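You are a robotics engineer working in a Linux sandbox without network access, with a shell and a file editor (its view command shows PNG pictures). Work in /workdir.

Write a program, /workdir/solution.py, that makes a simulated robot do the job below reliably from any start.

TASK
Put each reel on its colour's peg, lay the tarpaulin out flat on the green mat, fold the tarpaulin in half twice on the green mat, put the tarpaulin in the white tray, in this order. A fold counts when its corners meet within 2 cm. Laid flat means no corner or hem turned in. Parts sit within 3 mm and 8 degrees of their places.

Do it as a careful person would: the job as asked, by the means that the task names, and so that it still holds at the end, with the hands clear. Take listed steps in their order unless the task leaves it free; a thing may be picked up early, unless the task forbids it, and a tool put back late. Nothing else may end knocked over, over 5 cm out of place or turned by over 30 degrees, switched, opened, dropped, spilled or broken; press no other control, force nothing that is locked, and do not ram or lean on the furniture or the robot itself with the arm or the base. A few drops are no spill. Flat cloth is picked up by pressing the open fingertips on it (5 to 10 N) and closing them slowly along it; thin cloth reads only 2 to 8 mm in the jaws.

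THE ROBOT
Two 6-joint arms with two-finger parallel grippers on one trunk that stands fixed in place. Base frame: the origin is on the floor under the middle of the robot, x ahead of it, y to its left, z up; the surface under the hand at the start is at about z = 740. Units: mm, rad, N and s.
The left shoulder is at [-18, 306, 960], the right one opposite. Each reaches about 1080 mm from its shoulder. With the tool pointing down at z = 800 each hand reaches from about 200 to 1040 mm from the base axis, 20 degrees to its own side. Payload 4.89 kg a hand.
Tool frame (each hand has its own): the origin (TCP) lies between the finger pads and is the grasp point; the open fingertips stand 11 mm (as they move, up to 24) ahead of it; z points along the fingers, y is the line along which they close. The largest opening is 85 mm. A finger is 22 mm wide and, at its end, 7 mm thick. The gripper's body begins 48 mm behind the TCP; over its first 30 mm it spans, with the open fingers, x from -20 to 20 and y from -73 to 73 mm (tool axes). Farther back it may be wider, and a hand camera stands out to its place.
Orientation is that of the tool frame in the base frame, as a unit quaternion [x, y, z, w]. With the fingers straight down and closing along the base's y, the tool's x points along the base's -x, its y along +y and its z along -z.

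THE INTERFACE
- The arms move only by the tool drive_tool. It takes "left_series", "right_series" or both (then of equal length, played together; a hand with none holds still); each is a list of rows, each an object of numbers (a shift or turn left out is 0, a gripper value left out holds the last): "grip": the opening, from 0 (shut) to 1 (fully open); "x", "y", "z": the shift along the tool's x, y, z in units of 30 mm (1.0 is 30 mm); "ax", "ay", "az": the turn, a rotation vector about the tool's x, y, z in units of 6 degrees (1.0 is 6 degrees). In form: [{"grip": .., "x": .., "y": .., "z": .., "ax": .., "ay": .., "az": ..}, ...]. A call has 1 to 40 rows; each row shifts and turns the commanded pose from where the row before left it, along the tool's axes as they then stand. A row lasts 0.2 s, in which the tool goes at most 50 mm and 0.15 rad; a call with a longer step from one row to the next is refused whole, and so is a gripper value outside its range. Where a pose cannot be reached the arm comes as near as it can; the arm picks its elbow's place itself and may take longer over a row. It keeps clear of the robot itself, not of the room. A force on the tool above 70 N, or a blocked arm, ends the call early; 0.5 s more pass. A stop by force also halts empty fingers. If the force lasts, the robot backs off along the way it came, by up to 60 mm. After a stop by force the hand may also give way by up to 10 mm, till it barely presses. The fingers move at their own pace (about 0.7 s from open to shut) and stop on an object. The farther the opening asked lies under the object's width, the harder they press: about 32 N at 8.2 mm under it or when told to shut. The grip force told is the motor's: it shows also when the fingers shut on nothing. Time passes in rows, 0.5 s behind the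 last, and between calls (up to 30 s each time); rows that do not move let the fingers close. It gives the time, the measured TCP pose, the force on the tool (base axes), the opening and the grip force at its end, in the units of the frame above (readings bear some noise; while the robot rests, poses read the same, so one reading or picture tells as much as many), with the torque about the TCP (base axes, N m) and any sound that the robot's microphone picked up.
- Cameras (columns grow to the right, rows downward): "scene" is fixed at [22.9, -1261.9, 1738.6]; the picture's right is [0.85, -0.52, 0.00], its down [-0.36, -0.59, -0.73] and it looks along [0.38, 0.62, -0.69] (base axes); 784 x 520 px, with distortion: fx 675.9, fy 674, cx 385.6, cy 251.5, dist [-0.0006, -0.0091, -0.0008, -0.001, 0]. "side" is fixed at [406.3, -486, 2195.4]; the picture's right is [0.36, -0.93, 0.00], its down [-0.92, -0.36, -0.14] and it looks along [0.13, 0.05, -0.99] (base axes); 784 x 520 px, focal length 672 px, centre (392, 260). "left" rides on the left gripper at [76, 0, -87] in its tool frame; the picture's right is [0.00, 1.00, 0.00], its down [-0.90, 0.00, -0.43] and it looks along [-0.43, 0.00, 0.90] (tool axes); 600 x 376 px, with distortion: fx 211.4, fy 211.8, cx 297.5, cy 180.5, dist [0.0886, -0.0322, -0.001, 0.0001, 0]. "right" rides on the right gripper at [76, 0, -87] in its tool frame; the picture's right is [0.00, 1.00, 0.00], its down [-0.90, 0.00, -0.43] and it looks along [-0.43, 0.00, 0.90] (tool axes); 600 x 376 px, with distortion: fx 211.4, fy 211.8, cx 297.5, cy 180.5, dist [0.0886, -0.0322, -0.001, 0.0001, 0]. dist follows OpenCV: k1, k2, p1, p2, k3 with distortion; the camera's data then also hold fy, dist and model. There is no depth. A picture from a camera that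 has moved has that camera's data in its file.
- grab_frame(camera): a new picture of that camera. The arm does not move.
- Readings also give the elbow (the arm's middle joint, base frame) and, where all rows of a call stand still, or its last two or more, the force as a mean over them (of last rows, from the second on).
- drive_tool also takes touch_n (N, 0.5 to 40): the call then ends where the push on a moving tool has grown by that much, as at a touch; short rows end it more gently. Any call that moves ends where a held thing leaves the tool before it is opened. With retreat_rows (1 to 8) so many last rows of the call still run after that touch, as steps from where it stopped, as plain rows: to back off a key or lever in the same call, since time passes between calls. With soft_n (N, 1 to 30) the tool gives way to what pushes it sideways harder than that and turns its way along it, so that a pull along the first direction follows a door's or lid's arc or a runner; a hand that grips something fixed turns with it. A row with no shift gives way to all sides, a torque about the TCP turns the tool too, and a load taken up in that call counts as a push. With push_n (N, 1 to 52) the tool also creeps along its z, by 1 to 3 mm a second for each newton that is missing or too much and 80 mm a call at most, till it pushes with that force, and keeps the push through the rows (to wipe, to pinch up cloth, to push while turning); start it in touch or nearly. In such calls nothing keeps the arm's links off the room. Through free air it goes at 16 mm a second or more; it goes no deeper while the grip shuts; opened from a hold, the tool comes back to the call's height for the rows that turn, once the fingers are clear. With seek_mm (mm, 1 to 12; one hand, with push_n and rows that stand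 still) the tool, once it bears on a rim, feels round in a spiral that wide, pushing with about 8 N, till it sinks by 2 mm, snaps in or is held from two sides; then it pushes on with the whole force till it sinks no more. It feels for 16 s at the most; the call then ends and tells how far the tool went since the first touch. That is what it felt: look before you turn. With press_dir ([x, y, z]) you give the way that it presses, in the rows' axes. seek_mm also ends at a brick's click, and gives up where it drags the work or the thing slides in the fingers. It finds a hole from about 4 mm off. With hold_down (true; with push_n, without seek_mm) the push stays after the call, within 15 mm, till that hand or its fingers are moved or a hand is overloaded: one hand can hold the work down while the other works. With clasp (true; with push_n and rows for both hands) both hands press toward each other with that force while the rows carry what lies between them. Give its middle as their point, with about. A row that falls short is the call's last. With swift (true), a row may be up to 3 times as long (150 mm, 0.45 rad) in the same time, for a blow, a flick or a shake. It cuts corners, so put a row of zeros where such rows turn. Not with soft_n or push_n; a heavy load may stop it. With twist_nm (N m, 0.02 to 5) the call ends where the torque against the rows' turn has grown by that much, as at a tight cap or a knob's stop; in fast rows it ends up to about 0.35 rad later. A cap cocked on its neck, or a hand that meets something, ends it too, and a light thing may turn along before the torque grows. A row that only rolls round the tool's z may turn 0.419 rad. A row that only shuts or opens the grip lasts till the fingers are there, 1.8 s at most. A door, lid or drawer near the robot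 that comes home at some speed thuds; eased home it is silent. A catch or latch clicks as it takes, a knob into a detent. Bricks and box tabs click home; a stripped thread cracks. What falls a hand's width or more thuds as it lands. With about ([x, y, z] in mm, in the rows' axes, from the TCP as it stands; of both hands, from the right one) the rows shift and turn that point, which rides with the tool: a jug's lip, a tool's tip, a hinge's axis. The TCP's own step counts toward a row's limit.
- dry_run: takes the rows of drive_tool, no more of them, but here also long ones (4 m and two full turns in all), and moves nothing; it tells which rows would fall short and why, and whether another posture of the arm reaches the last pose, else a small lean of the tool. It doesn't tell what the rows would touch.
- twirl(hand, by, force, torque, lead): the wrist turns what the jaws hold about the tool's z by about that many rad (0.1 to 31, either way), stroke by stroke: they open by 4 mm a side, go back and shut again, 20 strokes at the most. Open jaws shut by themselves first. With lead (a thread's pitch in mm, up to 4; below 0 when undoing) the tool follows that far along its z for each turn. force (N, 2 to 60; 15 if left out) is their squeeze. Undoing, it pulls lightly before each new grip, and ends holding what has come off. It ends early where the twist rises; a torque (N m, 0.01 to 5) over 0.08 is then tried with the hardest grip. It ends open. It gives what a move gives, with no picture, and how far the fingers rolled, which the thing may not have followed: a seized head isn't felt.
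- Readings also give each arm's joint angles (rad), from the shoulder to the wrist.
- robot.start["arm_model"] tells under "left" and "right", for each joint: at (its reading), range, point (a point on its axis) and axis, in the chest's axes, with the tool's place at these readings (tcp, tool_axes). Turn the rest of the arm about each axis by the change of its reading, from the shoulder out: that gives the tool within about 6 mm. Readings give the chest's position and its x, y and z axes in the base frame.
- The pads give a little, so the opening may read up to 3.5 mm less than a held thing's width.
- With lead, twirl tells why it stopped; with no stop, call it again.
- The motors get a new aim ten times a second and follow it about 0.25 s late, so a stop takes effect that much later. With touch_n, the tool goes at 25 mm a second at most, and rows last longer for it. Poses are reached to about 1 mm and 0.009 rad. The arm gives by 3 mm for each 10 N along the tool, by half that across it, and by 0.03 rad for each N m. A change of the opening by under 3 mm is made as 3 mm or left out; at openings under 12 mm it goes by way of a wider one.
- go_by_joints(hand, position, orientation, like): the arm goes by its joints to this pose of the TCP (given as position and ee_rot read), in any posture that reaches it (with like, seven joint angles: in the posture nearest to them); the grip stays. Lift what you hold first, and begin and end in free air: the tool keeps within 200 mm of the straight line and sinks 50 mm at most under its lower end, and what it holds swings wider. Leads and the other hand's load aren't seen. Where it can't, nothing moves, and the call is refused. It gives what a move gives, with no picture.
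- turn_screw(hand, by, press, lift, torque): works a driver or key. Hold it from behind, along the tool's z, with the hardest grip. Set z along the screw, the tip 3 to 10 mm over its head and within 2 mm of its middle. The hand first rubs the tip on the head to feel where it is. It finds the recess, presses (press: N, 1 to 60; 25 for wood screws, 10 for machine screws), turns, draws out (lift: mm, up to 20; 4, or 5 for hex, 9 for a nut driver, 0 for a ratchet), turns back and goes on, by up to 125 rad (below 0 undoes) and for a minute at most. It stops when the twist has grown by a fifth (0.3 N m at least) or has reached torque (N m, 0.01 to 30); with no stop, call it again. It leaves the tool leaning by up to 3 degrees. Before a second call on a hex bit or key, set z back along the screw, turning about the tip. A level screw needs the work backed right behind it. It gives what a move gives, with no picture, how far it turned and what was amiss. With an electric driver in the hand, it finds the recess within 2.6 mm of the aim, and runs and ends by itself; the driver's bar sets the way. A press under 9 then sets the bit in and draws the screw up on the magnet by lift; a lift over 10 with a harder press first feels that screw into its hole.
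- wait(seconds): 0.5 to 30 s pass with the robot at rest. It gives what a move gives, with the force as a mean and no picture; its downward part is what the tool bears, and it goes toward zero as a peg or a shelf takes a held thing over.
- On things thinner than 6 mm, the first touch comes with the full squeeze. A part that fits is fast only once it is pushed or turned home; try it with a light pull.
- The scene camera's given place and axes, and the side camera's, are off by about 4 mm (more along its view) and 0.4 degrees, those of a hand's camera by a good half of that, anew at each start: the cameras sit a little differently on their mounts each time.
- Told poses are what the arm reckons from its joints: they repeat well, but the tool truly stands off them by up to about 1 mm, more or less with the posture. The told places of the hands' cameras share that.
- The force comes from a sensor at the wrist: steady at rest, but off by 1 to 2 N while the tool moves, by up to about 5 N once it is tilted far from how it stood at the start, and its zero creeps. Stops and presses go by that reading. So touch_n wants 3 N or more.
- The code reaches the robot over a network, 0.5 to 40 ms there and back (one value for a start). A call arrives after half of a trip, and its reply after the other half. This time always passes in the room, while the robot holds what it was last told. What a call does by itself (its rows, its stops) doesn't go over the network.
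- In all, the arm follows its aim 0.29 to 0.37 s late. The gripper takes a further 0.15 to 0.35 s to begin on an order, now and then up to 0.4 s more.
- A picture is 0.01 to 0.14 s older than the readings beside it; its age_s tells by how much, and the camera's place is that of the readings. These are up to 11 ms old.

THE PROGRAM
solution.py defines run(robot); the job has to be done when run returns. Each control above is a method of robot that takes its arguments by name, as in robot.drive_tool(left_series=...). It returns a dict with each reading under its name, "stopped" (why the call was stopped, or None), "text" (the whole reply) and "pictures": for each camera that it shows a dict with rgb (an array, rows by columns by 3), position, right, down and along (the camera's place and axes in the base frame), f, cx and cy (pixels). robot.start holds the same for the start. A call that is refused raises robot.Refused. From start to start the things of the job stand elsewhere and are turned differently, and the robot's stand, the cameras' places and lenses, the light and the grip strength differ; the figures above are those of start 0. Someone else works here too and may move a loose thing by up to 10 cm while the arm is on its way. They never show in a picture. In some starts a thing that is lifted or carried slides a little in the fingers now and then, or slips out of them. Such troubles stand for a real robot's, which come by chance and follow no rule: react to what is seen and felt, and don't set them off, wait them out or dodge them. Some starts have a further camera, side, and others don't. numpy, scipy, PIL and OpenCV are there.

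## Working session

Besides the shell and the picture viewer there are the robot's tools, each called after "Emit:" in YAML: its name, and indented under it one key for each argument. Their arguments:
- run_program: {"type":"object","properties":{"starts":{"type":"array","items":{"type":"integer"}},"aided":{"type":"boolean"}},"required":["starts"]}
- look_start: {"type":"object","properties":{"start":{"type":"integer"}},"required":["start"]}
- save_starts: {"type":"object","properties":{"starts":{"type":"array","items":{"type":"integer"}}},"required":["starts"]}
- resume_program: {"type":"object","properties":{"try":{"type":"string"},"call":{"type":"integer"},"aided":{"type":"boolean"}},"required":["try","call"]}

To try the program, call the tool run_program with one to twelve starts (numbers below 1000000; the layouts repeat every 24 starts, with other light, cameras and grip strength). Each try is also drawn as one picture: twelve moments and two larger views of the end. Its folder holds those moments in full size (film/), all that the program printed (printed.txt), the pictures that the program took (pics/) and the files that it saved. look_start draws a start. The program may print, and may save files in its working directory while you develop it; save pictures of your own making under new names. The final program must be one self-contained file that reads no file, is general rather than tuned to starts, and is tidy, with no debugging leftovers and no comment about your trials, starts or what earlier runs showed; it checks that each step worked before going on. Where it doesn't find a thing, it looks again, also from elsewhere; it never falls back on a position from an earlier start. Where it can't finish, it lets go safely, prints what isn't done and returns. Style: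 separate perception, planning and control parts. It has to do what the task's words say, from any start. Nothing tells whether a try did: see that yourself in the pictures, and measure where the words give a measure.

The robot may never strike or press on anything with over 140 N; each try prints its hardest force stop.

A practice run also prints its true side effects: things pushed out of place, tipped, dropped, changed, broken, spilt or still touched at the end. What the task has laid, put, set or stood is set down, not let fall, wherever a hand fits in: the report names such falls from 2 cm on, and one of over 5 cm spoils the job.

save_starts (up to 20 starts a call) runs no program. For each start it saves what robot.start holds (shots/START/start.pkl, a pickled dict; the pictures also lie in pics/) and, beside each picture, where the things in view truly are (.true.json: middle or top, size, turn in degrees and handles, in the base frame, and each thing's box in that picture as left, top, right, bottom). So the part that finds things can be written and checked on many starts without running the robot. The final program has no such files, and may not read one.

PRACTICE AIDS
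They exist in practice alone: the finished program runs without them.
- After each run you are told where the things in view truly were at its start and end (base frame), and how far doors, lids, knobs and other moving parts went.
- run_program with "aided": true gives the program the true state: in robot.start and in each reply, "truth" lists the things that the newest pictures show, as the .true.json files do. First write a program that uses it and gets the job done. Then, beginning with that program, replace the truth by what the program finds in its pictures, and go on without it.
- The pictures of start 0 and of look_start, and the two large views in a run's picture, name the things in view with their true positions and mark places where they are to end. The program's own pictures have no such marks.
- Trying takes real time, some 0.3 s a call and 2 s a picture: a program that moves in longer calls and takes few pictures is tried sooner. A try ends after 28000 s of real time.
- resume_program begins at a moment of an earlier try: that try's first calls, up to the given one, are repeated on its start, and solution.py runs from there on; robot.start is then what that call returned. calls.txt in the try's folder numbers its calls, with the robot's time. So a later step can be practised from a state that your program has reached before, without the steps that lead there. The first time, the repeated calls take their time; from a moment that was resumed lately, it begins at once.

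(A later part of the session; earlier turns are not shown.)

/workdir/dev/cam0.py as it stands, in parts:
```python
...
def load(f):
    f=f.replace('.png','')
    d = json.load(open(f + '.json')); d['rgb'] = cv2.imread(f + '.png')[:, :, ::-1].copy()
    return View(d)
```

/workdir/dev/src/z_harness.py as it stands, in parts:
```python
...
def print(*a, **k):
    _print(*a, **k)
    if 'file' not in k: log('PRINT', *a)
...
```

```bash
cd /workdir; cat dev/src/e_job.py dev/src/z_harness.py
```

```text
# ======================================================================
# The job
# ======================================================================

FLAT = 10.0


class Job:
    """The steps of the job, each checked before the next begins."""

    def __init__(self, robot):
        self.rig = Rig(robot)
        self.space = self.hands = self.tray = self.pegs = self.sheet = None
        self.reels = {}
        self.seated = set()
        self.folds_done = 0

    def steps(self):
        return ([('finding the mat, the tray and the reels', self.survey)]
                + [(f'the {colour} reel on its peg', lambda colour=colour: self.put_on_peg(colour))
                   for colour in COLOURS]
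                + [('laying the tarpaulin out', self.lay_out), ('the first fold', self.fold),
                   ('the second fold', self.fold), ('the tarpaulin in the tray', self.stow)])

    # ---- looking

    def search(self, find, point, height, what, yaw=None):
        """Look down at point, and then from places around it, till find(view) gives something."""
        mat = self.space.mat
        yaw = mat.angle if yaw is None else yaw
        for a, b, rise in ((0, 0, 1.0), (-60, 40, 1.15), (60, -60, 1.15), (0, -140, 1.3), (-120, 0, 1.3)):
            spot = at_height(point + a * mat.u + b * mat.v, MAT_Z)
            view = self.rig.look(self.hands, spot, rise * height, yaw, ahead=0.19 * height)
            found = None if view is None else find(view)
            if found is not None:
                return found
        raise Failed(f'{what} was not found')

    def survey(self):
        start = self.rig.robot.start
        views = [View(camera, picture) for camera, picture in start['pictures'].items()]
        found = find_mat(views) or find_mat(views + [self.rig.view(camera) for camera in start['pictures']])
        if not found:
            raise Failed('the mat was not found')
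        self.space = self.rig.space = Workspace(start, *found)
        self.hands = self.space.hands_near(self.space.mat.centre)

        def overview(view):
            found = find_mat([view])
            pegs = found and find_pegs(view, found[0].grown(330))
            tray = pegs and find_tray(view, pegs)
            return (view, found, pegs, tray) if tray else None

        self.rig.make_room(self.hands[0], [self.rig.pose(self.hands[0])], 400)
        view, found, self.pegs, self.tray = self.search(overview, self.space.mat.centre, 470, 'the tray')
        self.space = self.rig.space = Workspace(start, *found)
        self.tarp = found[1]
        self.note_reels(view, self.space.mat.grown(120))
        for hand in self.hands[::-1]:
            if not self.calibrate(hand):
                self.locate_tray()
                self.calibrate(hand)

    def locate_tray(self):
        near = self.tray.outline.at(-70, 0)

        def tray_and_pegs(view):
            pegs = find_pegs(view, Rect(near, self.space.mat.angle, (600, 500)))
            tray = pegs and find_tray(view, pegs)
            return (tray, pegs) if tray else None

        self.tray, self.pegs = self.search(tray_and_pegs, near, 340, 'the tray')

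    def note_reels(self, view, area):
        for colour in set(COLOURS) - self.seated:
            place = find_reel(view, area, colour, self.pegs)
            if place is not None:
                self.reels[colour] = place

    def calibrate(self, hand):
        """Learn how the hand's camera sits on its mount, from the pegs' discs seen from four sides."""
        facing = bearing(self.tray.outline.centre - self.space.arms[hand].base)
        sightings = []
        for yaw in facing + np.radians([135, 45, -45, -135]):
            view = self.rig.look([hand], min(self.pegs.values(), key=heading(yaw).dot), 175, yaw)
            for colour in COLOURS if view else ():
                disc = find_round_top(view, at_height(self.pegs[colour], TRAY_FLOOR_Z), colour, DISC_RADIUS, 20)
                if disc:
                    sightings.append((view, colour, *disc))
        fit = fit_mount(sightings)
        if fit:
            self.rig.mounts[hand] = fit[0]
            self.pegs.update(fit[1])
        return bool(fit)

    # ---- the reels

    def put_on_peg(self, colour):
        for _ in range(8):
            try:
                square, centre = self.inspect_reel(colour)
                plan = centre is not None and self.reel_plan(colour)
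                if plan:
                    return self.carry_reel(colour, plan)
                self.rescue(colour, square, centre is not None)
            except Failed as failure:
                print(f'The {colour} reel: {failure}.')
                self.reels.pop(colour, None)
                self.rig.rise(HANDS)
        raise Failed(f'the {colour} reel could not be put on its peg')

    def reel_plan(self, colour):
        """The plan for taking the reel straight to its peg, or None."""
        if self.tray.outline.margin(self.reels[colour]) > 0:
            return None
        others = [place for name, place in self.reels.items() if name != colour]
        return plan_reel(self.space, self.hands, self.reels[colour], self.pegs[colour], others, self.tray)

    def inspect_reel(self, colour):
        """Look at the reel from close by; returns the square it covers, and its centre if it stands upright."""
        mat = self.space.mat

        def reel_in(view):
            self.note_reels(view, Rect(mat.at(60, -90), mat.angle, (520, 900)))
            return self.reels.get(colour)

        if colour not in self.reels:
            self.search(reel_in, mat.at(0, -130), 470, 'it')
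        for _ in range(3):
            guess, plan = at_height(self.reels[colour], MAT_Z + REEL_HEIGHT), self.reel_plan(colour)
            view = self.rig.look([plan.hand] if plan else self.hands, guess, 145, plan.yaw if plan else mat.angle)
            if view is None:
                raise Failed('no hand gets near it')
            del self.reels[colour]
            self.note_reels(view, Rect(guess, 0.0, (280, 280)))
            top = find_round_top(view, guess, colour, REEL_RADIUS, 20)
            square = None if top else find_fallen_reel(view, guess, colour, self.pegs, self.seated)
            top = top or square and find_circle(view, at_height(square.centre, guess[2] + 1), REEL_RADIUS)
            if top:
                self.reels[colour] = centre = at_height(top[0], MAT_Z + REEL_HEIGHT / 2)
                return Rect(centre, 0.0, (2 * REEL_RADIUS,) * 2), centre
            if square:
                self.reels[colour] = square.centre
                if apart(square.centre, guess) < 12:
                    return square, None
            if colour not in self.reels:
                break
        raise Failed('it is no longer where it was seen')

    def rescue(self, colour, square, upright):
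        """Bring a reel that is far off, in the tray or on its side to the middle of the mat, and stand it up."""
        rig = self.rig
        columns = [(peg, REEL_RADIUS if name in self.seated else PEG_RADIUS) for name, peg in self.pegs.items()]
        columns += [(place, REEL_RADIUS + 3) for name, place in self.reels.items() if name != colour]
        plan = plan_rescue(self.space, self.hands, square, upright, columns, self.tray)
        if plan is None:
            raise Failed('the fingers cannot get round it')
        hand, pose = plan.hand, rescue_pose(plan.place, plan.yaw, plan.lean)
        rig.take_reel(hand, plan.pick, plan.opening)
        if not upright and not plan.lean:
            if rig.holds_reel_by_its_ends(hand):
                quarter = math.copysign(math.pi / 2, wrap(self.space.arms[hand].facing(pose) - plan.yaw))
                rig.set_down(hand, rescue_pose(plan.place, plan.yaw + quarter))
                rig.take_reel(hand, pose)
            rig.travel({hand: Pose(at_height(pose.p, rig.pose(hand).p[2]), pose.R)})
            pose = rescue_pose(plan.place, plan.yaw, TIPPING_LEAN)
        rig.set_down(hand, pose)
        self.reels[colour] = plan.place

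    def carry_reel(self, colour, plan):
        rig = self.rig
        pick = reel_pose(self.reels[colour], plan.pick_axes)
        rig.take_reel(plan.hand, pick)
        try:
            self.seat(colour, plan)
        except Failed:
            if rig.holds_reel(plan.hand):
                rig.rise([plan.hand])
                rig.set_down(plan.hand, pick)
                self.locate_tray()
            raise
        self.seated.add(colour)
        del self.reels[colour]

    def seat(self, colour, plan):
        rig, peg = self.rig, at_height(self.pegs[colour], TRAY_FLOOR_Z)
        rig.travel({plan.hand: camera_over(peg, reel_pose(at_height(peg, REEL_CARRY_Z), plan.place_axes))})
        disc = find_round_top(rig.view(plan.hand), peg, colour, DISC_RADIUS, 20)
        if not disc:
            raise Failed('its peg is not where it was seen')
        self.pegs[colour] = peg = disc[0]
        if not rig.seat_reel(plan.hand, reel_pose(peg + REEL_HEIGHT / 2 * UP, plan.place_axes)):
            raise Failed('it did not go down over the peg')
        rig.grip([plan.hand], REEL_RELEASE)
        rig.rise([plan.hand])
        if not reel_is_seated(rig.view(plan.hand), peg, colour):
            raise Failed('it is not seen on its peg')

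    # ---- the tarpaulin

    def measure(self, expected):
        """Look at the tarpaulin as a whole."""
        def whole_sheet(view):
            sheet = find_sheet(view, expected, MAT_Z + 1.5 * 2 ** self.folds_done)
            return sheet if sheet and view.project(sheet.rect.grown(8).corners() + MAT_Z * UP)[1].all() else None

        depth = np.ptp(self.space.mat.local(expected.corners())[:, 0])
        self.sheet = self.search(whole_sheet, expected.centre, 1.15 * depth + 85, 'the tarpaulin')

    def slide(self, plan):
        if not plan:
            raise Failed('the hands cannot reach the tarpaulin where they would have to')
        self.rig.slide(plan)
        self.measure(plan.result)

    def arrange(self):
        """Smooth and move the sheet till it lies flat on the mat where both hands can fold it; returns that plan."""
        mat = self.space.mat
        for _ in range(12):
            size = (self.sheet.rect.size[0], TARP_SIZE[0]) if self.folds_done else TARP_SIZE
            short = slack(self.sheet.corners, size).max(1) * (1 - self.folds_done, 1)
            on_mat = mat.margin(self.sheet.corners) > 2
            stretch = short.max() > FLAT and plan_stretch(self.space, self.sheet, size, short.argmax())
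            fold = on_mat and short.max() <= FLAT and plan_fold(self.space, self.sheet, self.folds_done)
            if fold:
                return fold
            if not stretch:
                place = place_for_fold(self.space, self.sheet.rect, self.folds_done)
            self.slide(stretch or place and plan_pull(self.space, self.sheet.rect, place))
        raise Failed('it does not lie flat on the mat')

    def lay_out(self):
        mat = self.space.mat
        expected = Rect(self.tarp, mat.angle + math.pi / 2, TARP_SIZE)
        sheet = self.search(lambda view: find_sheet(view, expected, MAT_Z), mat.at(0, MAT_SIZE[1] / 2 - 40), 480,
                            'the tarpaulin')
        edge = sheet.corners[0] - sheet.corners[3]
        inward = left_of(unit(edge))
        rect = Rect((sheet.corners[0] + sheet.corners[3] + inward * TARP_SIZE[0]) / 2, bearing(inward), TARP_SIZE)
        place = place_for_fold(self.space, rect, 0)
        self.slide(place and plan_pull(self.space, rect, place))
        self.arrange()

    def corner_gaps(self, plan):
        """How far apart the corners would come to lie, judged from the lifted fold; None if they are not seen."""
        rig = self.rig
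        tips = {hand: at_height(rig.tips(hand), MAT_Z + 1 + self.folds_done) for hand in HANDS}
        along = unit(tips['left'] - tips['right'])
        spread = self.sheet.rect.size[1] / 2 - plan.opening / 2 - 0.8 * plan.track[0][1]
        gaps = []
        for hand, outward in zip(HANDS, (along, -along)):
            view = rig.view(hand)
            corners = [find_corner(view, tips[hand] + 18 * outward + spread * side, unit(outward + side))
                       for side in (plan.direction, -plan.direction)]
            if any(corner is None for corner in corners):
                return None
            gaps.append([(corners[1] - corners[0]) @ along,
                         np.diff([abs((corner - tips[hand]) @ left_of(along)) for corner in corners])[0]])
        return np.array(gaps)

    def good_tent(self, gaps, attempt):
        return gaps is not None and np.linalg.norm(gaps, axis=1).max() < 14

    def fold(self):
        for attempt in range(6):
            plan = self.arrange()
            if self.rig.pinch(plan):
                paths = self.rig.tent(plan)
                if paths and self.good_tent(self.corner_gaps(plan), attempt):
                    self.rig.lay(plan, paths)
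                    self.folds_done += 1
                    return self.measure(plan.result)
                self.rig.put_back(plan)
            else:
                self.rig.unpinch(plan)
            self.measure(self.sheet.rect)
        raise Failed('the hands got no even hold of the tarpaulin')

    def stow(self):
        pass

    def let_go(self):
        """Set down whatever is held, and take both hands away."""
        if self.space is None:
            return
        for hand in HANDS:
            if 1.2 < self.rig.opening(hand) < REEL_RELEASE - 4:
                self.rig.set_down(hand)
        for hand in HANDS:
            self.rig.park(hand, [self.rig.pose(other_hand(hand))])


def run(robot):
    job = Job(robot)
    steps = job.steps()
    for number, (_, step) in enumerate(steps):
        try:
            step()
        except (Failed, robot.Refused) as failure:
            print(f'Stopped: {failure}.')
            print('Not done: ' + '; '.join(name for name, _ in steps[number:]) + '.')
            break
    else:
        print('Done.')
    job.let_go()


# ---------------------------------------------------------------- dev harness
import time as _time, traceback as _tb, pickle as _pk
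np.set_printoptions(precision=1, suppress=True, linewidth=200)
_STARTS = [(555,-81),(559,399),(459,456),(562,486),(453,476),(442,472),(488,478),(481,432),(565,346),(635,371),(571,491),(631,499),(443,407),(504,473),(480,364),(618,452),(569,317),(485,430),(555,294),(427,363),(548,463),(434,354),(480,447),(593,432)]
def log(*a):
    with open('log.txt', 'a') as f: print(*a, file=f)
class _Robot:
    def __init__(s, r):
        s.r = r; s.start = r.start; s.Refused = r.Refused; s.truth = r.start.get('truth'); s.n = 0; s.t0 = _time.time(); s.clock = 0
    def __getattr__(s, k):
        f = getattr(s.r, k)
        def call(**kw):
            s.n += 1
            r = f(**kw)
            s.clock = r.get('clock', s.clock)
            if r.get('truth'): s.truth = r['truth']
            hs = [h for h in HANDS if f'{h}_series' in kw]
            if k == 'grab_frame': log(f'  #{s.n} grab {kw["camera"]}')
            else: log(f'  #{s.n} t{s.clock} r{_time.time()-s.t0:.0f} {len(kw[hs[0]+"_series"]) if hs else k} rows', {a: b for a, b in kw.items() if 'series' not in a}, *[(h[0], r[h+'_position'], r[h+'_force'], r[h+'_opening']) for h in hs], ('STOP ' + r['stopped'][:150]) if r.get('stopped') else '')
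            return r
        return call
    def thing(s, name):
        return next((t for t in s.truth or [] if t['name'] == name), None)
def _tarp(R, tag):
    t = R.thing('tarpaulin')
    if not t: return
    c = np.array(t['own_corners'])
    g = {f'{i}{j}': (c[i]-c[j]).round().astype(int).tolist() for i in range(4) for j in range(i+1, 4) if np.linalg.norm(c[i]-c[j]) < 100}
    log('TARP', tag, c.astype(int).tolist(), 'top', t['top_z'], 'open', t['lies_open'], g, 'MAX', round(max([np.linalg.norm(v) for v in g.values()] + [0]), 1))
def _after(cls, name, fn):
    old = getattr(cls, name)
    def new(self, *a, **k):
        r = old(self, *a, **k); fn(self, r, *a, **k); return r
    setattr(cls, name, new)
def _before(cls, name, fn):
    old = getattr(cls, name)
    def new(self, *a, **k):
        fn(self, *a, **k); return old(self, *a, **k)
    setattr(cls, name, new)
def _rect(r): return f'[{r.centre[:2]} {math.degrees(r.angle):.1f} {r.size}]'
def _m(job, r, exp):
    log('SHEET', job.folds_done, _rect(job.sheet.rect), 'exp', _rect(exp), job.sheet.corners[:, :2].round().astype(int).tolist(), f'fill {job.sheet.fill:.3f}')
    _tarp(job.rig.robot, f'f{job.folds_done}')
_after(Job, 'measure', _m)
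_after(Job, 'survey', lambda j, r: log('SURVEY mat', _rect(j.space.mat), 'limit', round(j.space.limit), 'bay', _rect(j.tray.bay), 'tray', _rect(j.tray.outline), {k: v[:2] for k, v in j.reels.items()}))
_after(Job, 'calibrate', lambda j, r, h: log('CALIB', h, j.rig.mounts.get(h), {k: v[:2] for k, v in j.pegs.items()}))
def _tk(rig, hand, pose, opening=None):
    t = [x['centre'] for x in rig.robot.truth or [] if 'reel' in x['name'] and apart(x['centre'], pose.p) < 20]
    log('TAKE', hand, pose.p, np.degrees(yaw_and_lean(pose.R)[0]).round(), 'true', t)
_before(Rig, 'take_reel', _tk)
_after(Rig, 'seat_reel', lambda rig, r, hand, pose: log('SEAT', r, pose.p, rig.pose(hand).p - pose.p))
_before(Rig, 'slide', lambda rig, p: log('SLIDE', {h: (q[0].p[:2], q[-1].p[:2]) for h, q in p.paths.items()}, _rect(p.result)))
def _pn(rig, r, p):
    log('PINCH', r, {h: (p.spots[h][:2], round(math.degrees(yaw_and_lean(p.axes[h])[0])), (yaw_and_lean(p.axes[h])[1][:2]*10).round(), rig.opening(h), rig.tips(h) - p.spots[h]) for h in p.spots}, 'dir', round(math.degrees(bearing(p.direction)), 1), np.array(p.track)[[2, -1], 0])
    rig.last_plan = p
_after(Rig, 'pinch', _pn)
WATCH = False
def _true_gaps(rig, plan):
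    t = rig.robot.thing('tarpaulin')
    if not t: return None
    c = np.array(t['own_corners'], float)
    tips = {h: rig.tips(h) for h in HANDS}
    along = unit(at_height(tips['left'] - tips['right'], 0)); d = left_of(along) * math.copysign(1, left_of(along) @ plan.direction)
    return [((x - tips['right']) @ along, (x - tips['right']) @ d, x[2] - MAT_Z) for x in c]
def _cg(job, r, plan):
    tg = _true_gaps(job.rig, plan)
    log('TENT', job.folds_done, 'seen', None if r is None else r.round(1).tolist(), 'true', None if tg is None else np.array(tg).round(1).tolist(), 'span', round(apart(job.rig.tips('left'), job.rig.tips('right')), 1), 'open', [job.rig.opening(h) for h in HANDS])
_after(Job, 'corner_gaps', _cg)
def _cr(rig, r, paths):
    if WATCH and len(next(iter(paths.values()))) > 1:
        rig.view('scene'); _tarp(rig.robot, 'hang' if len(next(iter(paths.values()))) == 2 else 'down')
_after(Rig, 'carry', _cr)
_before(Job, 'rescue', lambda j, c, sq, up: log('RESCUE', c, _rect(sq), up))
_after(Rig, 'press', lambda rig, r, poses, o, f: log('PRESS', o, f, {h[0]: (rig.force(h), (rig.pose(h).R.T @ rig.readings[h + '_torque'] * 1000).round(), round(rig.tips(h)[2] - MAT_Z, 1), round(1000 * rig.pose(h).R[2, 1])) for h in poses}))
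_after(Rig, 'tauten', lambda rig, r, spots: log('TAUT', length(r['left']), rig.force('left'), rig.force('right')))
_print = print
def print(*a, **k):
    _print(*a, **k)
    if 'file' not in k: log('PRINT', *a)
_run = run
def run(robot):
    k = min(range(24), key=lambda i: apart(_STARTS[i], robot.start['left_position']))
    v = variant(k); globals().update(v)
    log('LAYOUT', k, v, _time.strftime('%H:%M:%S'))
    R = _Robot(robot)
    try: (globals().get('experiment') or _run)(R)
    except Exception: log('CRASH', _tb.format_exc()); _print('CRASH')
    log('END', _time.strftime('%H:%M:%S'), R.clock)
```

```bash
cd /workdir; cat dev/src/b_perception.py; ls runs | tail -30; cat dev/tents.py; cat dev/sheets.py
```

```text
# ======================================================================
# Perception
# ======================================================================

Blob = namedtuple('Blob', 'centre area outline surround')
Tray = namedtuple('Tray', 'outline bay')
Sheet = namedtuple('Sheet', 'rect corners outline fill')


def greenness(rgb):
    return (rgb[..., 1] - np.maximum(rgb[..., 0], rgb[..., 2])) / rgb.max(-1)


class View:
    """One picture with the geometry of its camera."""

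    def __init__(self, camera, picture):
        self.rgb = np.asarray(picture['rgb'], np.float32) / 255
        self.position = np.array(picture['position'], float)
        self.axes = np.array([picture['right'], picture['down'], picture['along']], float)
        self.matrix = np.array([[picture['f'], 0, picture['cx']],
                                [0, picture.get('fy', picture['f']), picture['cy']],
                                [0, 0, 1]], float)
        self.distortion = np.array(picture.get('dist', np.zeros(5)), float)
        self.finger_slope = 0.12 if camera in HANDS else math.inf
        coarse = cv2.resize(self.rgb, None, fx=0.25, fy=0.25, interpolation=cv2.INTER_AREA) + 1e-3
        mat = coarse[greenness(coarse) > 0.12]
        self.mat_brightness = float(np.percentile(mat[:, 1], 65)) if len(mat) > 400 else 0.31
        self.mat_greenness = float(np.median(greenness(mat))) if len(mat) > 400 else 0.28

    def remounted(self, mount):
        """This view with its camera shifted (mm) and turned (mrad) along its own axes."""
        view = copy.copy(self)
        view.position = self.position + mount[:3] @ self.axes
        view.axes = turn(mount[3:] / 1000) @ self.axes
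        return view

    def project(self, points):
        """Pixels of the points, and whether each is in the picture and clear of the fingers."""
        local = (points - self.position) @ self.axes.T
        depth = np.maximum(local[..., 2], 1e-3)
        x, y = np.clip(local[..., 0] / depth, -2, 2), np.clip(local[..., 1] / depth, -2, 2)
        k1, k2, p1, p2, k3 = self.distortion
        r2 = x * x + y * y
        radial = 1 + r2 * (k1 + r2 * (k2 + r2 * k3))
        bent = np.stack([x * radial + 2 * p1 * x * y + p2 * (r2 + 2 * x * x),
                         y * radial + 2 * p2 * x * y + p1 * (r2 + 2 * y * y)], -1)
        pixels = bent * self.matrix.diagonal()[:2] + self.matrix[:2, 2]
        inside = np.all((pixels > 1) & (pixels < np.array(self.rgb.shape[1::-1]) - 2), -1)
        return pixels, inside & (r2 < 2.4) & (y < self.finger_slope)

    def sample(self, points):
        """Colours at a grid of points, and whether each point is seen."""
        pixels, seen = self.project(points)
        colours = cv2.remap(self.rgb, np.float32(pixels), None, cv2.INTER_CUBIC)
        return np.clip(colours, 1e-3, 1), seen

    def on_plane(self, pixels, z):
        flat = cv2.undistortPointsIter(np.float64(pixels).reshape(-1, 1, 2), self.matrix, self.distortion,
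                                       None, None, (cv2.TERM_CRITERIA_COUNT, 20, 0)).reshape(-1, 2)
        rays = np.column_stack([flat, np.ones(len(flat))]) @ self.axes
        return self.position + rays * ((z - self.position[2]) / rays[:, 2])[:, None]


class TopView:
    """A view laid out on a level plane, in cells of step mm."""

    def __init__(self, view, area, z, step=1.0):
        a, b = (np.arange(-half, half, step) for half in area.size / 2)
        self.area, self.z, self.step, self.eye = area, z, step, view.position
        self.mat_greenness = view.mat_greenness
        self.points = area.at(a[:, None, None], b[None, :, None], z)
        colours, self.seen = view.sample(self.points)
        self.rgb = cv2.GaussianBlur(colours, (0, 0), 0.8) / view.mat_brightness

    def mask(self, colour):
        red, green, blue = np.moveaxis(self.rgb, -1, 0)
        bright = self.rgb.max(-1)
        saturation = 1 - self.rgb.min(-1) / bright
        if colour == 'green':
            found = (greenness(self.rgb) > 0.12) & (green - red > 0.27 * bright) & (bright > 0.3)
        elif colour == 'vivid green':
            found = (greenness(self.rgb) > self.mat_greenness + 0.1) & (bright > 0.45)
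        elif colour == 'blue':
            found = (blue - green > 0.11 * bright) & (blue - red > 0.2 * bright) & (bright < 2.2)
        elif colour == 'red':
            found = red - np.maximum(green, blue) > 0.5 * bright
        elif colour == 'yellow':
            found = (np.minimum(red, green) - blue > 0.42 * bright) & (red > 0.85 * green)
        else:
            found = (bright < 0.68) & (saturation < 0.33)
        return found & self.seen

    def columns(self, columns):
        """The cells in which upright cylinders, each (place, radius, top), show."""
        covered = np.zeros(self.seen.shape, np.uint8)
        for place, radius, top in columns:
            for z in np.arange(TRAY_FLOOR_Z, top + 1, 2.0):
                scale = (self.eye[2] - self.z) / (self.eye[2] - z)
                cell = (self.area.local(self.eye + scale * (place - self.eye)) + self.area.size / 2) / self.step
                cv2.circle(covered, (round(cell[1]), round(cell[0])), round(radius * scale / self.step), 1, -1)
        return covered > 0

    def blobs(self, mask, least_area, gap=3.0, speck=3.0):
        """The patches of mask, largest first, with gaps closed and specks removed."""
        mask = np.uint8(mask)
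        for operation, size in ((cv2.MORPH_CLOSE, gap), (cv2.MORPH_OPEN, speck)):
            mask = cv2.morphologyEx(mask, operation, self._disc(size))
        found = []
        for contour in cv2.findContours(mask, cv2.RETR_EXTERNAL, cv2.CHAIN_APPROX_NONE)[0]:
            if cv2.contourArea(contour) * self.step ** 2 < least_area:
                continue
            inside = cv2.drawContours(np.zeros_like(mask), [contour], 0, 1, -1)
            ring = (cv2.dilate(inside, self._disc(14)) > cv2.dilate(inside, self._disc(6))) & self.seen
            found.append(Blob(centre=self.points[inside > 0].mean(0),
                              area=inside.sum() * self.step ** 2,
                              outline=self.points[contour[:, 0, 1], contour[:, 0, 0]],
                              surround=np.median(self.rgb[ring].min(-1)) if ring.any() else 0.0))
        return sorted(found, key=lambda blob: -blob.area)

    def _disc(self, diameter):
        cells = 2 * int(diameter / self.step / 2) + 1
        return cv2.getStructuringElement(cv2.MORPH_ELLIPSE, (cells, cells))


def find_mat(views):
    """The mat, with v pointing to the end at which the tarpaulin lies, and the tarpaulin's middle."""
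    tops = [TopView(view, Rect((600, 0), 0.0, (1400, 2200)), MAT_Z, 3.0) for view in views]
    green = tops[0].blobs(np.any([top.mask('green') for top in tops], 0), 50000, gap=15, speck=30)
    blue = tops[0].blobs(np.any([top.mask('blue') for top in tops], 0), 15000, speck=15)
    if not green or not blue:
        return None
    seen = Rect.around(green[0].outline)
    tarp = min(blue, key=lambda blob: apart(blob.centre, seen.centre) / blob.area).centre
    seen = seen.facing(-left_of(tarp - seen.centre))
    a, b = seen.local(green[0].outline).T
    near, far = (np.median(a[side * a > seen.size[0] / 2 - 25]) for side in (-1, 1))
    end = np.median(b[b < 25 - seen.size[1] / 2])
    return Rect(seen.at((near + far) / 2, end + MAT_SIZE[1] / 2), seen.angle, MAT_SIZE), tarp


def shades(colour):
    return ('vivid green', 'green') if colour == 'green' else (colour,)


def round_patches(view, area, colour, z, ignored=()):
    """Patches of this colour, apart from the ignored columns, that have about the size of a reel or a peg's disc."""
    top = TopView(view, area, z, 1.5)
    masks = [top.mask(shade) & ~top.columns(ignored) for shade in shades(colour)]
    patches = [patch for mask in masks for patch in top.blobs(mask, 220 if ignored else 350, gap=7, speck=8)]
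    return [patch for patch in patches if patch.area < 2400 and Rect.around(patch.outline).size.max() < 75]


def find_pegs(view, area):
    """Rough places of the pegs: patches on white, one of each colour, that make an even row."""
    patches = [[patch.centre for patch in round_patches(view, area, colour, TRAY_FLOOR_Z + 4) if patch.surround > 1.1]
               for colour in COLOURS]

    def unevenness(places):
        places = np.array(places)
        along = places @ np.linalg.svd(places - places.mean(0))[2][0]
        steps = np.diff(places[np.argsort(along)], axis=0)
        return np.linalg.norm(steps - steps.mean(0), axis=1).max() + abs(length(steps.mean(0)) - TRAY_SIZE[1] / 4.25)

    row = min(itertools.product(*patches), key=unevenness, default=None)
    return dict(zip(COLOURS, row)) if row and unevenness(row) < 25 else None


def peg_columns(peg, margin):
    return [(peg, DISC_RADIUS + margin, TRAY_FLOOR_Z), (peg, PEG_RADIUS + margin, PEG_TOP_Z)]


def find_reel(view, area, colour, pegs):
    """Rough place of the reel of this colour, if it is seen off its peg."""
    patches = round_patches(view, area, colour, MAT_Z + REEL_HEIGHT / 2, peg_columns(pegs[colour], 5))
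    best = max(patches, key=lambda patch: patch.area ** 1.5 / Rect.around(patch.outline).size.max() ** 2, default=None)
    return None if best is None else best.centre


def find_fallen_reel(view, guess, colour, pegs, seated):
    """The square that a reel on its side shows from above, or None; pegs may hide a part of it."""
    top = TopView(view, Rect(guess, 0.0, (110, 110)), MAT_Z + REEL_RADIUS + 4)
    hidden = top.columns(peg_columns(pegs[colour], 1.5) + [(peg, PEG_RADIUS, PEG_TOP_Z) for peg in pegs.values()]
                         + [(pegs[name], REEL_RADIUS, TRAY_FLOOR_Z + REEL_HEIGHT) for name in seated])
    cells = np.stack(np.meshgrid(*[np.arange(-28.0, 29)] * 2, [0.0], indexing='ij'), -1)[:, :, 0]
    fits = []
    for shade, angle in itertools.product(shades(colour), np.radians(np.arange(0, 90, 3))):
        own = cv2.morphologyEx(np.uint8(top.mask(shade)), cv2.MORPH_CLOSE, np.ones((5, 5))) * 2.0 - 1
        outside = np.abs(Rect((0, 0), angle, (0, 0)).local(cells)).max(-1) - (REEL_RADIUS + REEL_HEIGHT / 2) / 2
        square = np.clip(-outside, -1, 1) * (outside < 4)
        votes = np.where(hidden, 0.0, own)
        score = cv2.filter2D(votes, -1, np.maximum(square, 0)) + cv2.filter2D(np.maximum(votes, 0), -1, 2 * np.minimum(square, 0))
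        best = np.unravel_index(score.argmax(), score.shape)
        fits.append((score[best], top.points[best], angle))
    score, centre, angle = max(fits, key=lambda fit: fit[0])
    return Rect(centre, angle, (2 * REEL_RADIUS,) * 2) if score > 170 else None


def find_circle(view, guess, radius):
    """Centre and rim pixels of a level circle that lies within a few mm of guess, or None."""
    angles = np.linspace(0, 2 * math.pi, 72, endpoint=False)
    spokes = np.array([heading(angle) for angle in angles])
    centre = guess
    for slack in (6.0, 2.5):
        radii = np.arange(radius - slack, radius + slack, 0.1)
        points = centre + spokes[:, None] * radii[None, :, None]
        colours, seen = view.sample(points)
        edges = np.linalg.norm(gaussian_filter1d(colours, 6, axis=1, order=1, mode='nearest'), axis=-1)
        rim = points[np.arange(len(angles)), edges.argmax(1)][seen.all(1)]
        if len(rim) < 50:
            return None
        fit = least_squares(lambda c, rim=rim: np.linalg.norm(rim[:, :2] - c[:2], axis=1) - c[2],
                            [*centre[:2], radius], loss='cauchy', f_scale=0.3)
        centre = at_height(fit.x, guess[2])
    on_rim = abs(fit.fun) < 0.7
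    if on_rim.sum() < 42 or abs(fit.x[2] - radius) > 1.3:
        return None
    return centre, view.project(rim[on_rim])[0]


def find_round_top(view, guess, colour, radius, reach):
    """Like find_circle, for a round face of this colour within reach of guess."""
    patches = round_patches(view, Rect(guess, 0.0, (2 * reach + 60,) * 2), colour, guess[2])
    patch = min(patches, key=lambda patch: apart(patch.centre, guess), default=None)
    if patch is None or apart(patch.centre, guess) > reach:
        return None
    return find_circle(view, patch.centre, radius)


def fit_mount(sightings):
    """The camera's error on its mount that makes views of the same discs agree, and the discs' places.

    Each sighting is (view, colour, rough centre, rim pixels). Returns None if they are too few or disagree.
    """
    if len({id(sighting[0]) for sighting in sightings}) < 3:
        return None
    rough = {colour: centre[:2] for _, colour, centre, _ in sightings}
    colours = list(rough)

    def misfit(x):
        centres = dict(zip(colours, x[7:].reshape(-1, 2)))
        rims = [np.linalg.norm(view.remounted(x[:6]).on_plane(pixels, TRAY_FLOOR_Z)[:, :2] - centres[colour], axis=1)
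                - x[6] for view, colour, _, pixels in sightings]
        return np.concatenate(rims + [x[:3] / 2, x[3:6] / 4])

    x = least_squares(misfit, np.concatenate([np.zeros(6), [DISC_RADIUS], *rough.values()])).x
    if np.std(misfit(x)) > 0.8:
        return None
    return x[:6], {colour: at_height(centre, TRAY_FLOOR_Z) for colour, centre in zip(colours, x[7:].reshape(-1, 2))}


def reel_is_seated(view, peg, colour):
    """Whether, seen from aslant, the reel shows beyond its disc just as far as a seated one does."""
    away = unit(at_height(peg - view.position, 0.0))
    slope = apart(peg, view.position) / (view.position[2] - TRAY_FLOOR_Z - REEL_HEIGHT)
    shares = []
    for height in (REEL_HEIGHT, REEL_HEIGHT + 14 / slope):
        far_side = Rect(peg + away * (REEL_RADIUS - 5), bearing(away), (4, 12))
        shares.append(TopView(view, far_side, TRAY_FLOOR_Z + height).mask(colour).mean())
    return shares[0] > 0.5 > shares[1]


def find_tray(view, pegs):
    """The tray, which extends from the row of pegs to the side that is white."""
    places = np.array([at_height(place, 0.0) for place in pegs.values()])
    middle = places.mean(0)
    row = np.linalg.svd(places - middle)[2][0]

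    def whiteness(way):
        top = TopView(view, Rect(middle + 100 * way, bearing(way), (80, 140)), TRAY_FLOOR_Z, 4.0)
        return np.median(top.rgb[top.seen].min(-1)) if top.seen.any() else 0.0

    way = max((left_of(row), -left_of(row)), key=whiteness)
    if whiteness(way) < 1.2:
        return None
    return Tray(Rect(middle + PEGS_TO_TRAY * way, bearing(way), TRAY_SIZE),
                Rect(middle + PEGS_TO_BAY * way, bearing(way), BAY_SIZE))


def corner_of(outline, outward):
    """Where the two edges meet that form the outline's corner in the direction outward."""
    reach = outline @ outward
    tip = outline[reach > reach.max() - 1].mean(0)
    offsets = outline - tip
    near = abs(np.linalg.norm(offsets, axis=1) - 20) < 14
    edges = [outline[near & (side * offsets @ left_of(outward) > 0), :2] for side in (-1, 1)]
    if min(map(len, edges)) < 8:
        return tip
    normals = [np.linalg.svd(edge - edge.mean(0))[2][1] for edge in edges]
    meeting = np.linalg.lstsq(normals, [normal @ edge.mean(0) for normal, edge in zip(normals, edges)], rcond=None)[0]
    return at_height(meeting, tip[2]) if apart(meeting, tip) < 7 else tip


def find_sheet(view, expected, z):
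    """The tarpaulin near the expected rectangle, with its axes named as those of that rectangle."""
    top = TopView(view, expected.grown(170), z)
    patches = top.blobs(top.mask('blue'), 6000, gap=5, speck=0)
    if not patches:
        return None
    outline = patches[0].outline
    rect = Rect.around(outline).facing(expected.u)
    corners = np.array([corner_of(outline, heading(rect.angle + (2 * k - 3) * math.pi / 4)) for k in range(4)])
    along_u = (corners[1] + corners[2] - corners[0] - corners[3]) / 2
    along_v = (corners[2] + corners[3] - corners[0] - corners[1]) / 2
    rect = Rect(corners.mean(0), bearing(along_u - left_of(along_v)), (length(along_u), length(along_v)))
    return Sheet(rect, corners, outline, patches[0].area / rect.size.prod())


def find_corner(view, guess, outward):
    """The corner of the tarpaulin that lies near guess beside the shut fingers, or None."""
    view = copy.copy(view)
    view.finger_slope = 0.5
    top = TopView(view, Rect(guess, 0.0, (130, 130)), guess[2], 0.7)
    patches = top.blobs(top.mask('blue'), 500, gap=3, speck=0)
    corner = corner_of(patches[0].outline, outward) if patches else None
    return corner if patches and apart(corner, guess) < 45 else None


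014_start10
014_start11
014_start14
014_start18
014_start22
014_start23
014_start3
014_start4
014_start7
014_start8
015_start0
015_start1
015_start10
015_start18
015_start22
015_start23
015_start4
015_start8
016_start0
016_start1
016_start10
016_start11
016_start14
016_start18
016_start22
016_start23
016_start3
016_start4
016_start7
016_start8
import sys,re,glob,json,numpy as np
ds=sys.argv[1:] if '_' in sys.argv[1] else sorted(glob.glob(f'runs/{sys.argv[1]}_*'),key=lambda d:int(d.split('start')[1]))
for d in ds:
    d=d.replace('runs/',''); n=0; press=''; done=set()
    for l in open(f'runs/{d}/log.txt'):
        if l.startswith('LAYOUT'): print('==',d,re.sub(r"[{}']|FOLD_|WATCH.{8}|\.0\b",'',l[l.index('{'):l.index('}')]))
        elif l.startswith('SLIDE'): n+=1
        elif l.startswith('PRESS'):
            press=' '.join(f"F{float(f.split(',')[2]):.0f} T{float(t.split(',')[0]):.0f}" for f,t in re.findall(r"\(array\(\[(.*?)\]\), array\(\[(.*?)\]\)",l))
        elif l.startswith('PINCH'):
            m=re.findall(r"'(\w)\w+': \(array\(\[.*?\]\), (\S+), array\(\[(.*?)\]\), (\S+), array\(\[(.*?)\]\)",l)
            pin=press+' '+' '.join(f"l{abs(complex(*map(float,le.split(',')))):.0f} o{o}" for h,y,le,o,t in m)
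            if 'False' in l: print('   miss',pin)
        elif l.startswith('TAUT'): taut=round(float(l.split()[1]))
        elif l.startswith('TENT'):
            print(f'  f{int(l[5])+1} s{n}',pin,'t',taut,re.sub(r'\.\d|,','',l[12:l.index('true')]),end=' -> '); n=0
        elif l.startswith('TARP'):
            tag=l.split()[1]
            if tag in('f1','f2','f3') and tag not in done:
                done.add(tag); print('top',l.split('top ')[1][:3],re.sub(r"[{}',:]",'',l[l.index('{'):].strip()))
        elif l.startswith(('PRINT','CRASH','RESCUE')) and 'Done.' not in l: print('   ',l.strip()[:110])
import sys,re,glob,os,cv2,numpy as np,json
sys.path.insert(0,'/workdir/dev')
from cam0 import load
# sheets.py cols px run_start:idx,idx ...   top views of the pictures taken for SHEET lines
cols,W=int(sys.argv[1]),int(sys.argv[2]); ims=[]
for spec in sys.argv[3:]:
    name,_,idx=spec.partition(':'); r,s=name.split('_'); d=f'/workdir/runs/{int(r):03d}_start{s}'
    n=0; L=[]
    for l in open(d+'/log.txt'):
        if re.match(r'\s+#(\d+) grab (\w+)',l): n+=1
        m=re.match(r'SHEET \S+ \[\[\s*([-\d.]+)\s+([-\d.]+)',l)
        if m: L.append((n,float(m[1]),float(m[2])))
    fs=sorted(glob.glob(d+'/pics/*.png'),key=lambda f:int(os.path.basename(f).split('_')[0]))[-n:]
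    for i in ([int(k) for k in idx.split(',')] if idx else range(len(L))):
        if i>=len(L): continue
        k,x,y=L[i]; v=load(fs[k-1])
        S=float(os.environ.get('S',480)); g=(np.arange(W)-W/2)*S/W
        P=np.stack(np.broadcast_arrays(x-g[:,None],y-g[None,:],744.),-1)
        u=v.project(P.reshape(-1,3)).reshape(W,W,2).astype(np.float32)
        im=cv2.remap(np.ascontiguousarray(v.rgb[:,:,::-1]),u,None,cv2.INTER_CUBIC)
        im=cv2.convertScaleAbs(im,alpha=1.6)
        cv2.putText(im,f'{name}:{i%len(L)} {os.path.basename(fs[k-1])[:-4]}',(4,16),0,0.5,(0,255,255),1); ims.append(im)
while len(ims)%cols: ims.append(np.zeros_like(ims[0]))
cv2.imwrite('/workdir/dev/o.jpg',np.vstack([np.hstack(ims[i:i+cols]) for i in range(0,len(ims),cols)]),[1,88])
```

```bash
cd /workdir; python3 dev/tents.py 016; ls runs/016_start1; grep -n "" runs/016_start1/calls.txt | tail -45 | cut -c1-150
```

```text
== 016_start0  INSETS: (14, 28), OPENINGS: (54, 66), FORCES: (12, 8)
  f1 s1 F13 T53 F15 T155 l1 o2.9 l0 o2.4 t 4 [[-8 -4] [-7 9]]  -> top 761 01 [3 -15 -1] 23 [-2 16 -2] MAX 16.2
  f2 s2 F8 T79 F8 T-67 l1 o8.4 l1 o3.6 t 2 [[-4 1] [-17 -16]]  -> top 769 01 [-12 12 -2] 02 [-6 6 0] 12 [6 -6 2] MAX 17.1
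== 016_start1  INSETS: (9, 18), OPENINGS: (42, 48), FORCES: (7, 8)
  f1 s1 F6 T-138 F6 T201 l1 o2.6 l1 o2.6 t 3 [[-4 -3] [-3 3]]  -> top 757 01 [8 4 -2] 23 [-4 3 3] MAX 9.2
  f2 s0 F9 T20 F7 T-90 l0 o9.3 l0 o3.5 t 2 [[4 -6] [6 -14]]  -> top 760 01 [15 1 -4] 02 [12 5 0] 03 [-1 15 0] 12 [-3 4 4] 13 [-16 14 4] 23 [-13 10 0] MAX 21.6
== 016_start3  INSETS: (9, 28), OPENINGS: (42, 66), FORCES: (7, 24)
    PRINT The red reel: it is no longer where it was seen.
  f1 s1 F6 T142 F7 T39 l0 o2.5 l0 o2.5 t 3 [[-8 1] [-7 1]]  -> top 758 01 [13 2 -2] 23 [-8 4 2] MAX 13.3
  f2 s5 F21 T160 F18 T-238 l0 o4.8 l0 o4.0 t 2 [[-4 6] [-7 -17]]  -> top 779 01 [10 3 -2] 02 [72 -6 0] 03 [14 13 0] 12 [62 -9 2] 13 [4 10 2] 23 [-58 19 0] MAX 72.2
== 016_start4  INSETS: (14, 28), OPENINGS: (42, 66), FORCES: (12, 15)
    PRINT The black reel: the fingers missed it.
    PRINT The green reel: it slipped out of the fingers.
  f1 s1 F15 T148 F12 T92 l0 o2.3 l1 o6.9 t 2 [[-6 -7] [-7 4]]  -> top 758 01 [10 3 -2] 23 [-8 3 2] MAX 10.6
  f2 s0 F19 T282 F13 T-105 l0 o7.6 l0 o4.0 t 1 [[2 2] [8 -18]]  -> top 766 01 [14 6 -1] 02 [13 -1 4] 03 [7 10 2] 12 [-1 -7 5] 13 [-7 4 3] 23 [-6 11 -2] MAX 15.3
== 016_start7  INSETS: (14, 18), OPENINGS: (42, 48), FORCES: (12, 24)
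  f1 s2 F13 T-263 F15 T-36 l1 o2.4 l1 o2.9 t 3 [[-5 -4] [-10 6]]  -> top 758 01 [8 2 -2] 23 [-9 7 3] MAX 11.8
  f2 s0 F21 T217 F19 T-180 l0 o6.1 l0 o4.0 t 1 [[2 0] [12 -10]]  -> top 762 01 [13 4 -1] 02 [20 1 2] 03 [3 16 2] 12 [7 -3 3] 13 [-10 12 3] 23 [-17 15 0] MAX 22.7
== 016_start8  INSETS: (9, 18), OPENINGS: (54, 66), FORCES: (12, 24)
  f1 s1 F16 T98 F18 T409 l0 o2.5 l0 o2.5 t 7 None  -> top 758 01 [-12 34 0] 23 [10 7 1] MAX 36.1
    PRINT Stopped: the hands got no even hold of the tarpaulin.
    PRINT Not done: the second fold; the tarpaulin in the tray.
== 016_start10  INSETS: (14, 28), OPENINGS: (54, 48), FORCES: (7, 24)
    PRINT The yellow reel: stopped in row 9 (left hand): the held thing left the tool; the commanded pose is now t
    PRINT The yellow reel: the fingers missed it.
    PRINT The yellow reel: the fingers missed it.
    PRINT The yellow reel: the fingers missed it.
    PRINT The yellow reel: it slipped out of the fingers.
  f1 s1 F6 T-38 F4 T20 l0 o2.6 l0 o10.2 t 7 [[3 -5] [4 22]]  -> top 757 01 [-3 0 -1] 23 [2 22 0] MAX 22.1
  f2 s0 F22 T440 F19 T-121 l0 o3.8 l0 o3.2 t 0 [[-11 20] [-2 -5]]  -> top 763 01 [1 5 -2] 02 [29 -18 1] 03 [4 18 1] 12 [28 -23 3] 13 [3 13 3] 23 [-25 36 0] MAX 43.8
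== 016_start11  INSETS: (9, 18), OPENINGS: (54, 66), FORCES: (12, 15)
  f1 s2 F11 T-40 F14 T92 l3 o8.3 l3 o2.4 t 6 None  -> top 766 01 [2 4 -2] 23 [-1 13 2] MAX 13.2
  f2 s0 F16 T251 F16 T20 l0 o4.0 l3 o4.5 t 1 [[-3 13] [4 -26]]  -> top 773 01 [15 0 -2] 02 [25 -6 0] 03 [13 15 0] 12 [10 -6 2] 13 [-2 15 2] 23 [-12 21 0] MAX 25.7
== 016_start14  INSETS: (14, 28), OPENINGS: (54, 48), FORCES: (7, 8)
  f1 s1 F8 T97 F8 T31 l0 o2.8 l0 o2.8 t 4 [[14 -16] [12 7]]  -> top 764 01 [-21 10 0] 23 [21 36 0] MAX 41.7
  f2 s1 F9 T-47 F8 T-119 l0 o8.4 l0 o8.8 t 3 [[2 -19] [20 -21]]  -> top 762 01 [-17 14 0] 02 [-19 11 2] 03 [0 58 2] 12 [-2 -3 2] 13 [17 44 2] 23 [19 47 0] MAX 58.0
== 016_start18  INSETS: (9, 28), OPENINGS: (42, 48), FORCES: (12, 15)
  f1 s1 F17 T-116 F17 T228 l0 o7.2 l0 o6.4 t 4 [[-8 -4] [-8 2]]  -> top 758 01 [11 5 -2] 23 [-8 5 2] MAX 12.2
  f2 s0 F21 T388 F19 T-323 l0 o10.0 l0 o4.8 t 2 [[-3 -2] [12 -21]]  -> top 775 01 [58 -49 -1] 02 [57 -43 0] 03 [64 6 0] 12 [-1 6 1] 13 [6 55 1] 23 [7 49 0] MAX 75.9
== 016_start22  INSETS: (14, 18), OPENINGS: (42, 66), FORCES: (7, 8)
  f1 s1 F8 T60 F3 T120 l0 o2.4 l0 o7.2 t 4 [[-8 -12] [-10 3]]  -> top 757 01 [10 2 1] 23 [-9 3 3] MAX 10.2
  f2 s0 F8 T111 F8 T-79 l0 o8.0 l0 o9.6 t 2 [[-5 10] [-6 -6]]  -> top 756 01 [15 -1 -7] 02 [23 -13 0] 03 [21 -8 -2] 12 [8 -12 7] 13 [6 -7 5] 23 [-2 5 -2] MAX 26.4
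== 016_start23  INSETS: (9, 18), OPENINGS: (54, 48), FORCES: (7, 15)
  f1 s1 F6 T-234 F5 T58 l2 o8.8 l3 o10.9 t 4 None  -> top 759 01 [2 -4 0] 23 [0 27 0] MAX 27.0
  f2 s0 F16 T196 F15 T-222 l0 o2.4 l2 o6.8 t 4 [[-11 13] [2 -19]]  -> top 768 01 [18 -25 1] 02 [44 -44 1] 03 [10 19 1] 12 [26 -19 0] 13 [-8 44 0] 23 [-34 63 0] MAX 71.6
calls.txt
film
film.png
log.txt
pics
printed.txt
solution.py
82:82 134.1 s drive_tool
83:83 142.7 s drive_tool
84:84 143.8 s drive_tool
85:85 145.1 s drive_tool
86:86 148.2 s drive_tool
87:87 148.2 s grab_frame
88:88 152.2 s drive_tool
89:89 153.5 s drive_tool
90:90 154.8 s drive_tool
91:91 159.2 s drive_tool
92:92 160.5 s drive_tool
93:93 161.4 s drive_tool
94:94 162.3 s drive_tool
95:95 163.1 s drive_tool
96:96 163.2 s grab_frame
97:97 163.2 s grab_frame
98:98 166.7 s drive_tool
99:99 166.7 s grab_frame
100:100 171.0 s drive_tool
101:101 171.0 s grab_frame
102:102 173.8 s drive_tool
103:103 175.6 s drive_tool
104:104 178.7 s drive_tool
105:105 181.2 s drive_tool
106:106 181.2 s grab_frame
107:107 185.2 s drive_tool
108:108 186.5 s drive_tool
109:109 187.8 s drive_tool
110:110 192.4 s drive_tool
111:111 193.7 s drive_tool
112:112 194.6 s drive_tool
113:113 195.5 s drive_tool
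114:114 195.5 s grab_frame
115:115 195.5 s grab_frame
116:116 198.0 s drive_tool
117:117 198.0 s grab_frame
118:118 201.7 s drive_tool
119:119 201.7 s grab_frame
120:120 203.2 s drive_tool
121:121 204.9 s drive_tool
122:122 208.0 s drive_tool
123:123 211.1 s drive_tool
124:124 211.1 s grab_frame
125:125 213.6 s drive_tool
126:126 214.5 s drive_tool
```

```bash
cd /workdir; ls -la dev | head -80; ls runs | cut -d_ -f1 | uniq -c | tr '\n' ' '; python3 - <<'E'
import json,glob
f=sorted(glob.glob('shots/1/pics/*.true.json'))[0]
for t in json.load(open(f)) if isinstance(json.load(open(f)),list) else json.load(open(f)).get('things',[]):
    if 'tarp' in t['name'] or 'tray' in t['name']: print(t)
E
```

```text
total 2872
drwxr-xr-x 4 agent agent   4096 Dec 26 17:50 .
drwxr-xr-x 7 agent agent   4096 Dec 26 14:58 ..
-rwxr-xr-x 1 agent agent    338 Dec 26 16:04 build.sh
-rw-r--r-- 1 agent agent   1845 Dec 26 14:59 cam0.py
-rw-r--r-- 1 agent agent   1241 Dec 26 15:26 crop.py
-rw-r--r-- 1 agent agent    854 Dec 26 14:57 e1.py
-rw-r--r-- 1 agent agent    988 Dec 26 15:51 e10.py
-rw-r--r-- 1 agent agent   1509 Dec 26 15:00 e2.py
-rw-r--r-- 1 agent agent    957 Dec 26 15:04 e3.py
-rw-r--r-- 1 agent agent   1750 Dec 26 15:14 e4.py
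-rw-r--r-- 1 agent agent    744 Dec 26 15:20 e5.py
-rw-r--r-- 1 agent agent    947 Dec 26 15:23 e6.py
-rw-r--r-- 1 agent agent   1217 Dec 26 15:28 e7.py
-rw-r--r-- 1 agent agent   1243 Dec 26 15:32 e8.py
-rw-r--r-- 1 agent agent   2208 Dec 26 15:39 e9.py
-rw-r--r-- 1 agent agent    425 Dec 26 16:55 ed.py
-rwxr-xr-x 1 agent agent    175 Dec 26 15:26 last.sh
-rw-r--r-- 1 agent agent   7291 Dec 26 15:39 lib0.py
-rw-r--r-- 1 agent agent    844 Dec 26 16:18 lp.py
-rw-r--r-- 1 agent agent 480966 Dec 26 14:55 m_scene0.jpg
-rw-r--r-- 1 agent agent 507447 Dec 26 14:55 m_scene1.jpg
-rw-r--r-- 1 agent agent 489775 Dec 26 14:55 m_side0.jpg
-rw-r--r-- 1 agent agent 521480 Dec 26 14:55 m_side1.jpg
-rw-r--r-- 1 agent agent    642 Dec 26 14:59 mo.py
-rw-r--r-- 1 agent agent    545 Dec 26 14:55 mont.py
-rw-r--r-- 1 agent agent 221769 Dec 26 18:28 o.jpg
-rw-r--r-- 1 agent agent 530206 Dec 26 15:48 o2.jpg
-rw-r--r-- 1 agent agent   1447 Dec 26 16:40 sheets.py
-rwxr-xr-x 1 agent agent    183 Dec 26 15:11 show.sh
-rw-r--r-- 1 agent agent    895 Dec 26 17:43 skew.py
drwxr-xr-x 2 agent agent   4096 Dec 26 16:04 src
drwxr-xr-x 2 agent agent   4096 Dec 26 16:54 src_bak1
-rw-r--r-- 1 agent agent    785 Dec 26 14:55 summ.py
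-rw-r--r-- 1 agent agent    474 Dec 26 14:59 t1.py
-rw-r--r-- 1 agent agent   1114 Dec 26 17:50 t10.py
-rw-r--r-- 1 agent agent   1645 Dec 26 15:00 t2.py
-rw-r--r-- 1 agent agent   1390 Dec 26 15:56 t3.py
-rw-r--r-- 1 agent agent    754 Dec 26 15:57 t4.py
-rw-r--r-- 1 agent agent   1150 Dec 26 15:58 t5.py
-rw-r--r-- 1 agent agent    757 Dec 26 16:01 t6.py
-rw-r--r-- 1 agent agent   2257 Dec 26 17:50 t7.py
-rw-r--r-- 1 agent agent    632 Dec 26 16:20 t8.py
-rw-r--r-- 1 agent agent   1619 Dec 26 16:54 t9.py
-rw-r--r-- 1 agent agent   1497 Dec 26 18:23 tents.py
-rw-r--r-- 1 agent agent     26 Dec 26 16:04 v0.py
-rw-r--r-- 1 agent agent    384 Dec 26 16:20 v1.py
-rw-r--r-- 1 agent agent    606 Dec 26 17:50 v2.py
-rw-r--r-- 1 agent agent    633 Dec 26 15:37 zoom.py
      1 003       1 004       1 005       1 006       1 007       1 008       1 009       1 010       1 011       1 012       3 013      12 014       8 015      12 016 {'name': 'tarpaulin', 'centre': [736.0, 522.0, 741.0], 'corners': [[563.0, 647.0, 757.0], [560.0, 387.0, 742.0], [919.0, 401.0, 743.0], [909.0, 647.0, 710.0]], 'top_z': 759.0, 'own_corners': [[909.0, 647.0, 710.0], [563.0, 647.0, 757.0], [560.0, 387.0, 742.0], [919.0, 401.0, 743.0]], 'lies_open': 0.98, 'box': [287, 123, 470, 295]}
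{'name': 'white tray', 'top': [803.0, -145.0, 745.0], 'size': [198.0, 242.0], 'yaw': -90.0}
{'name': 'white tray', 'centre': [765.0, -145.0, 758.0], 'size': [210.0, 330.0, 36.0], 'yaw': -90.0, 'tilt': 0, 'foot_top_z': [740.0, 776.0], 'box': [-44, 155, 89, 308]}
```

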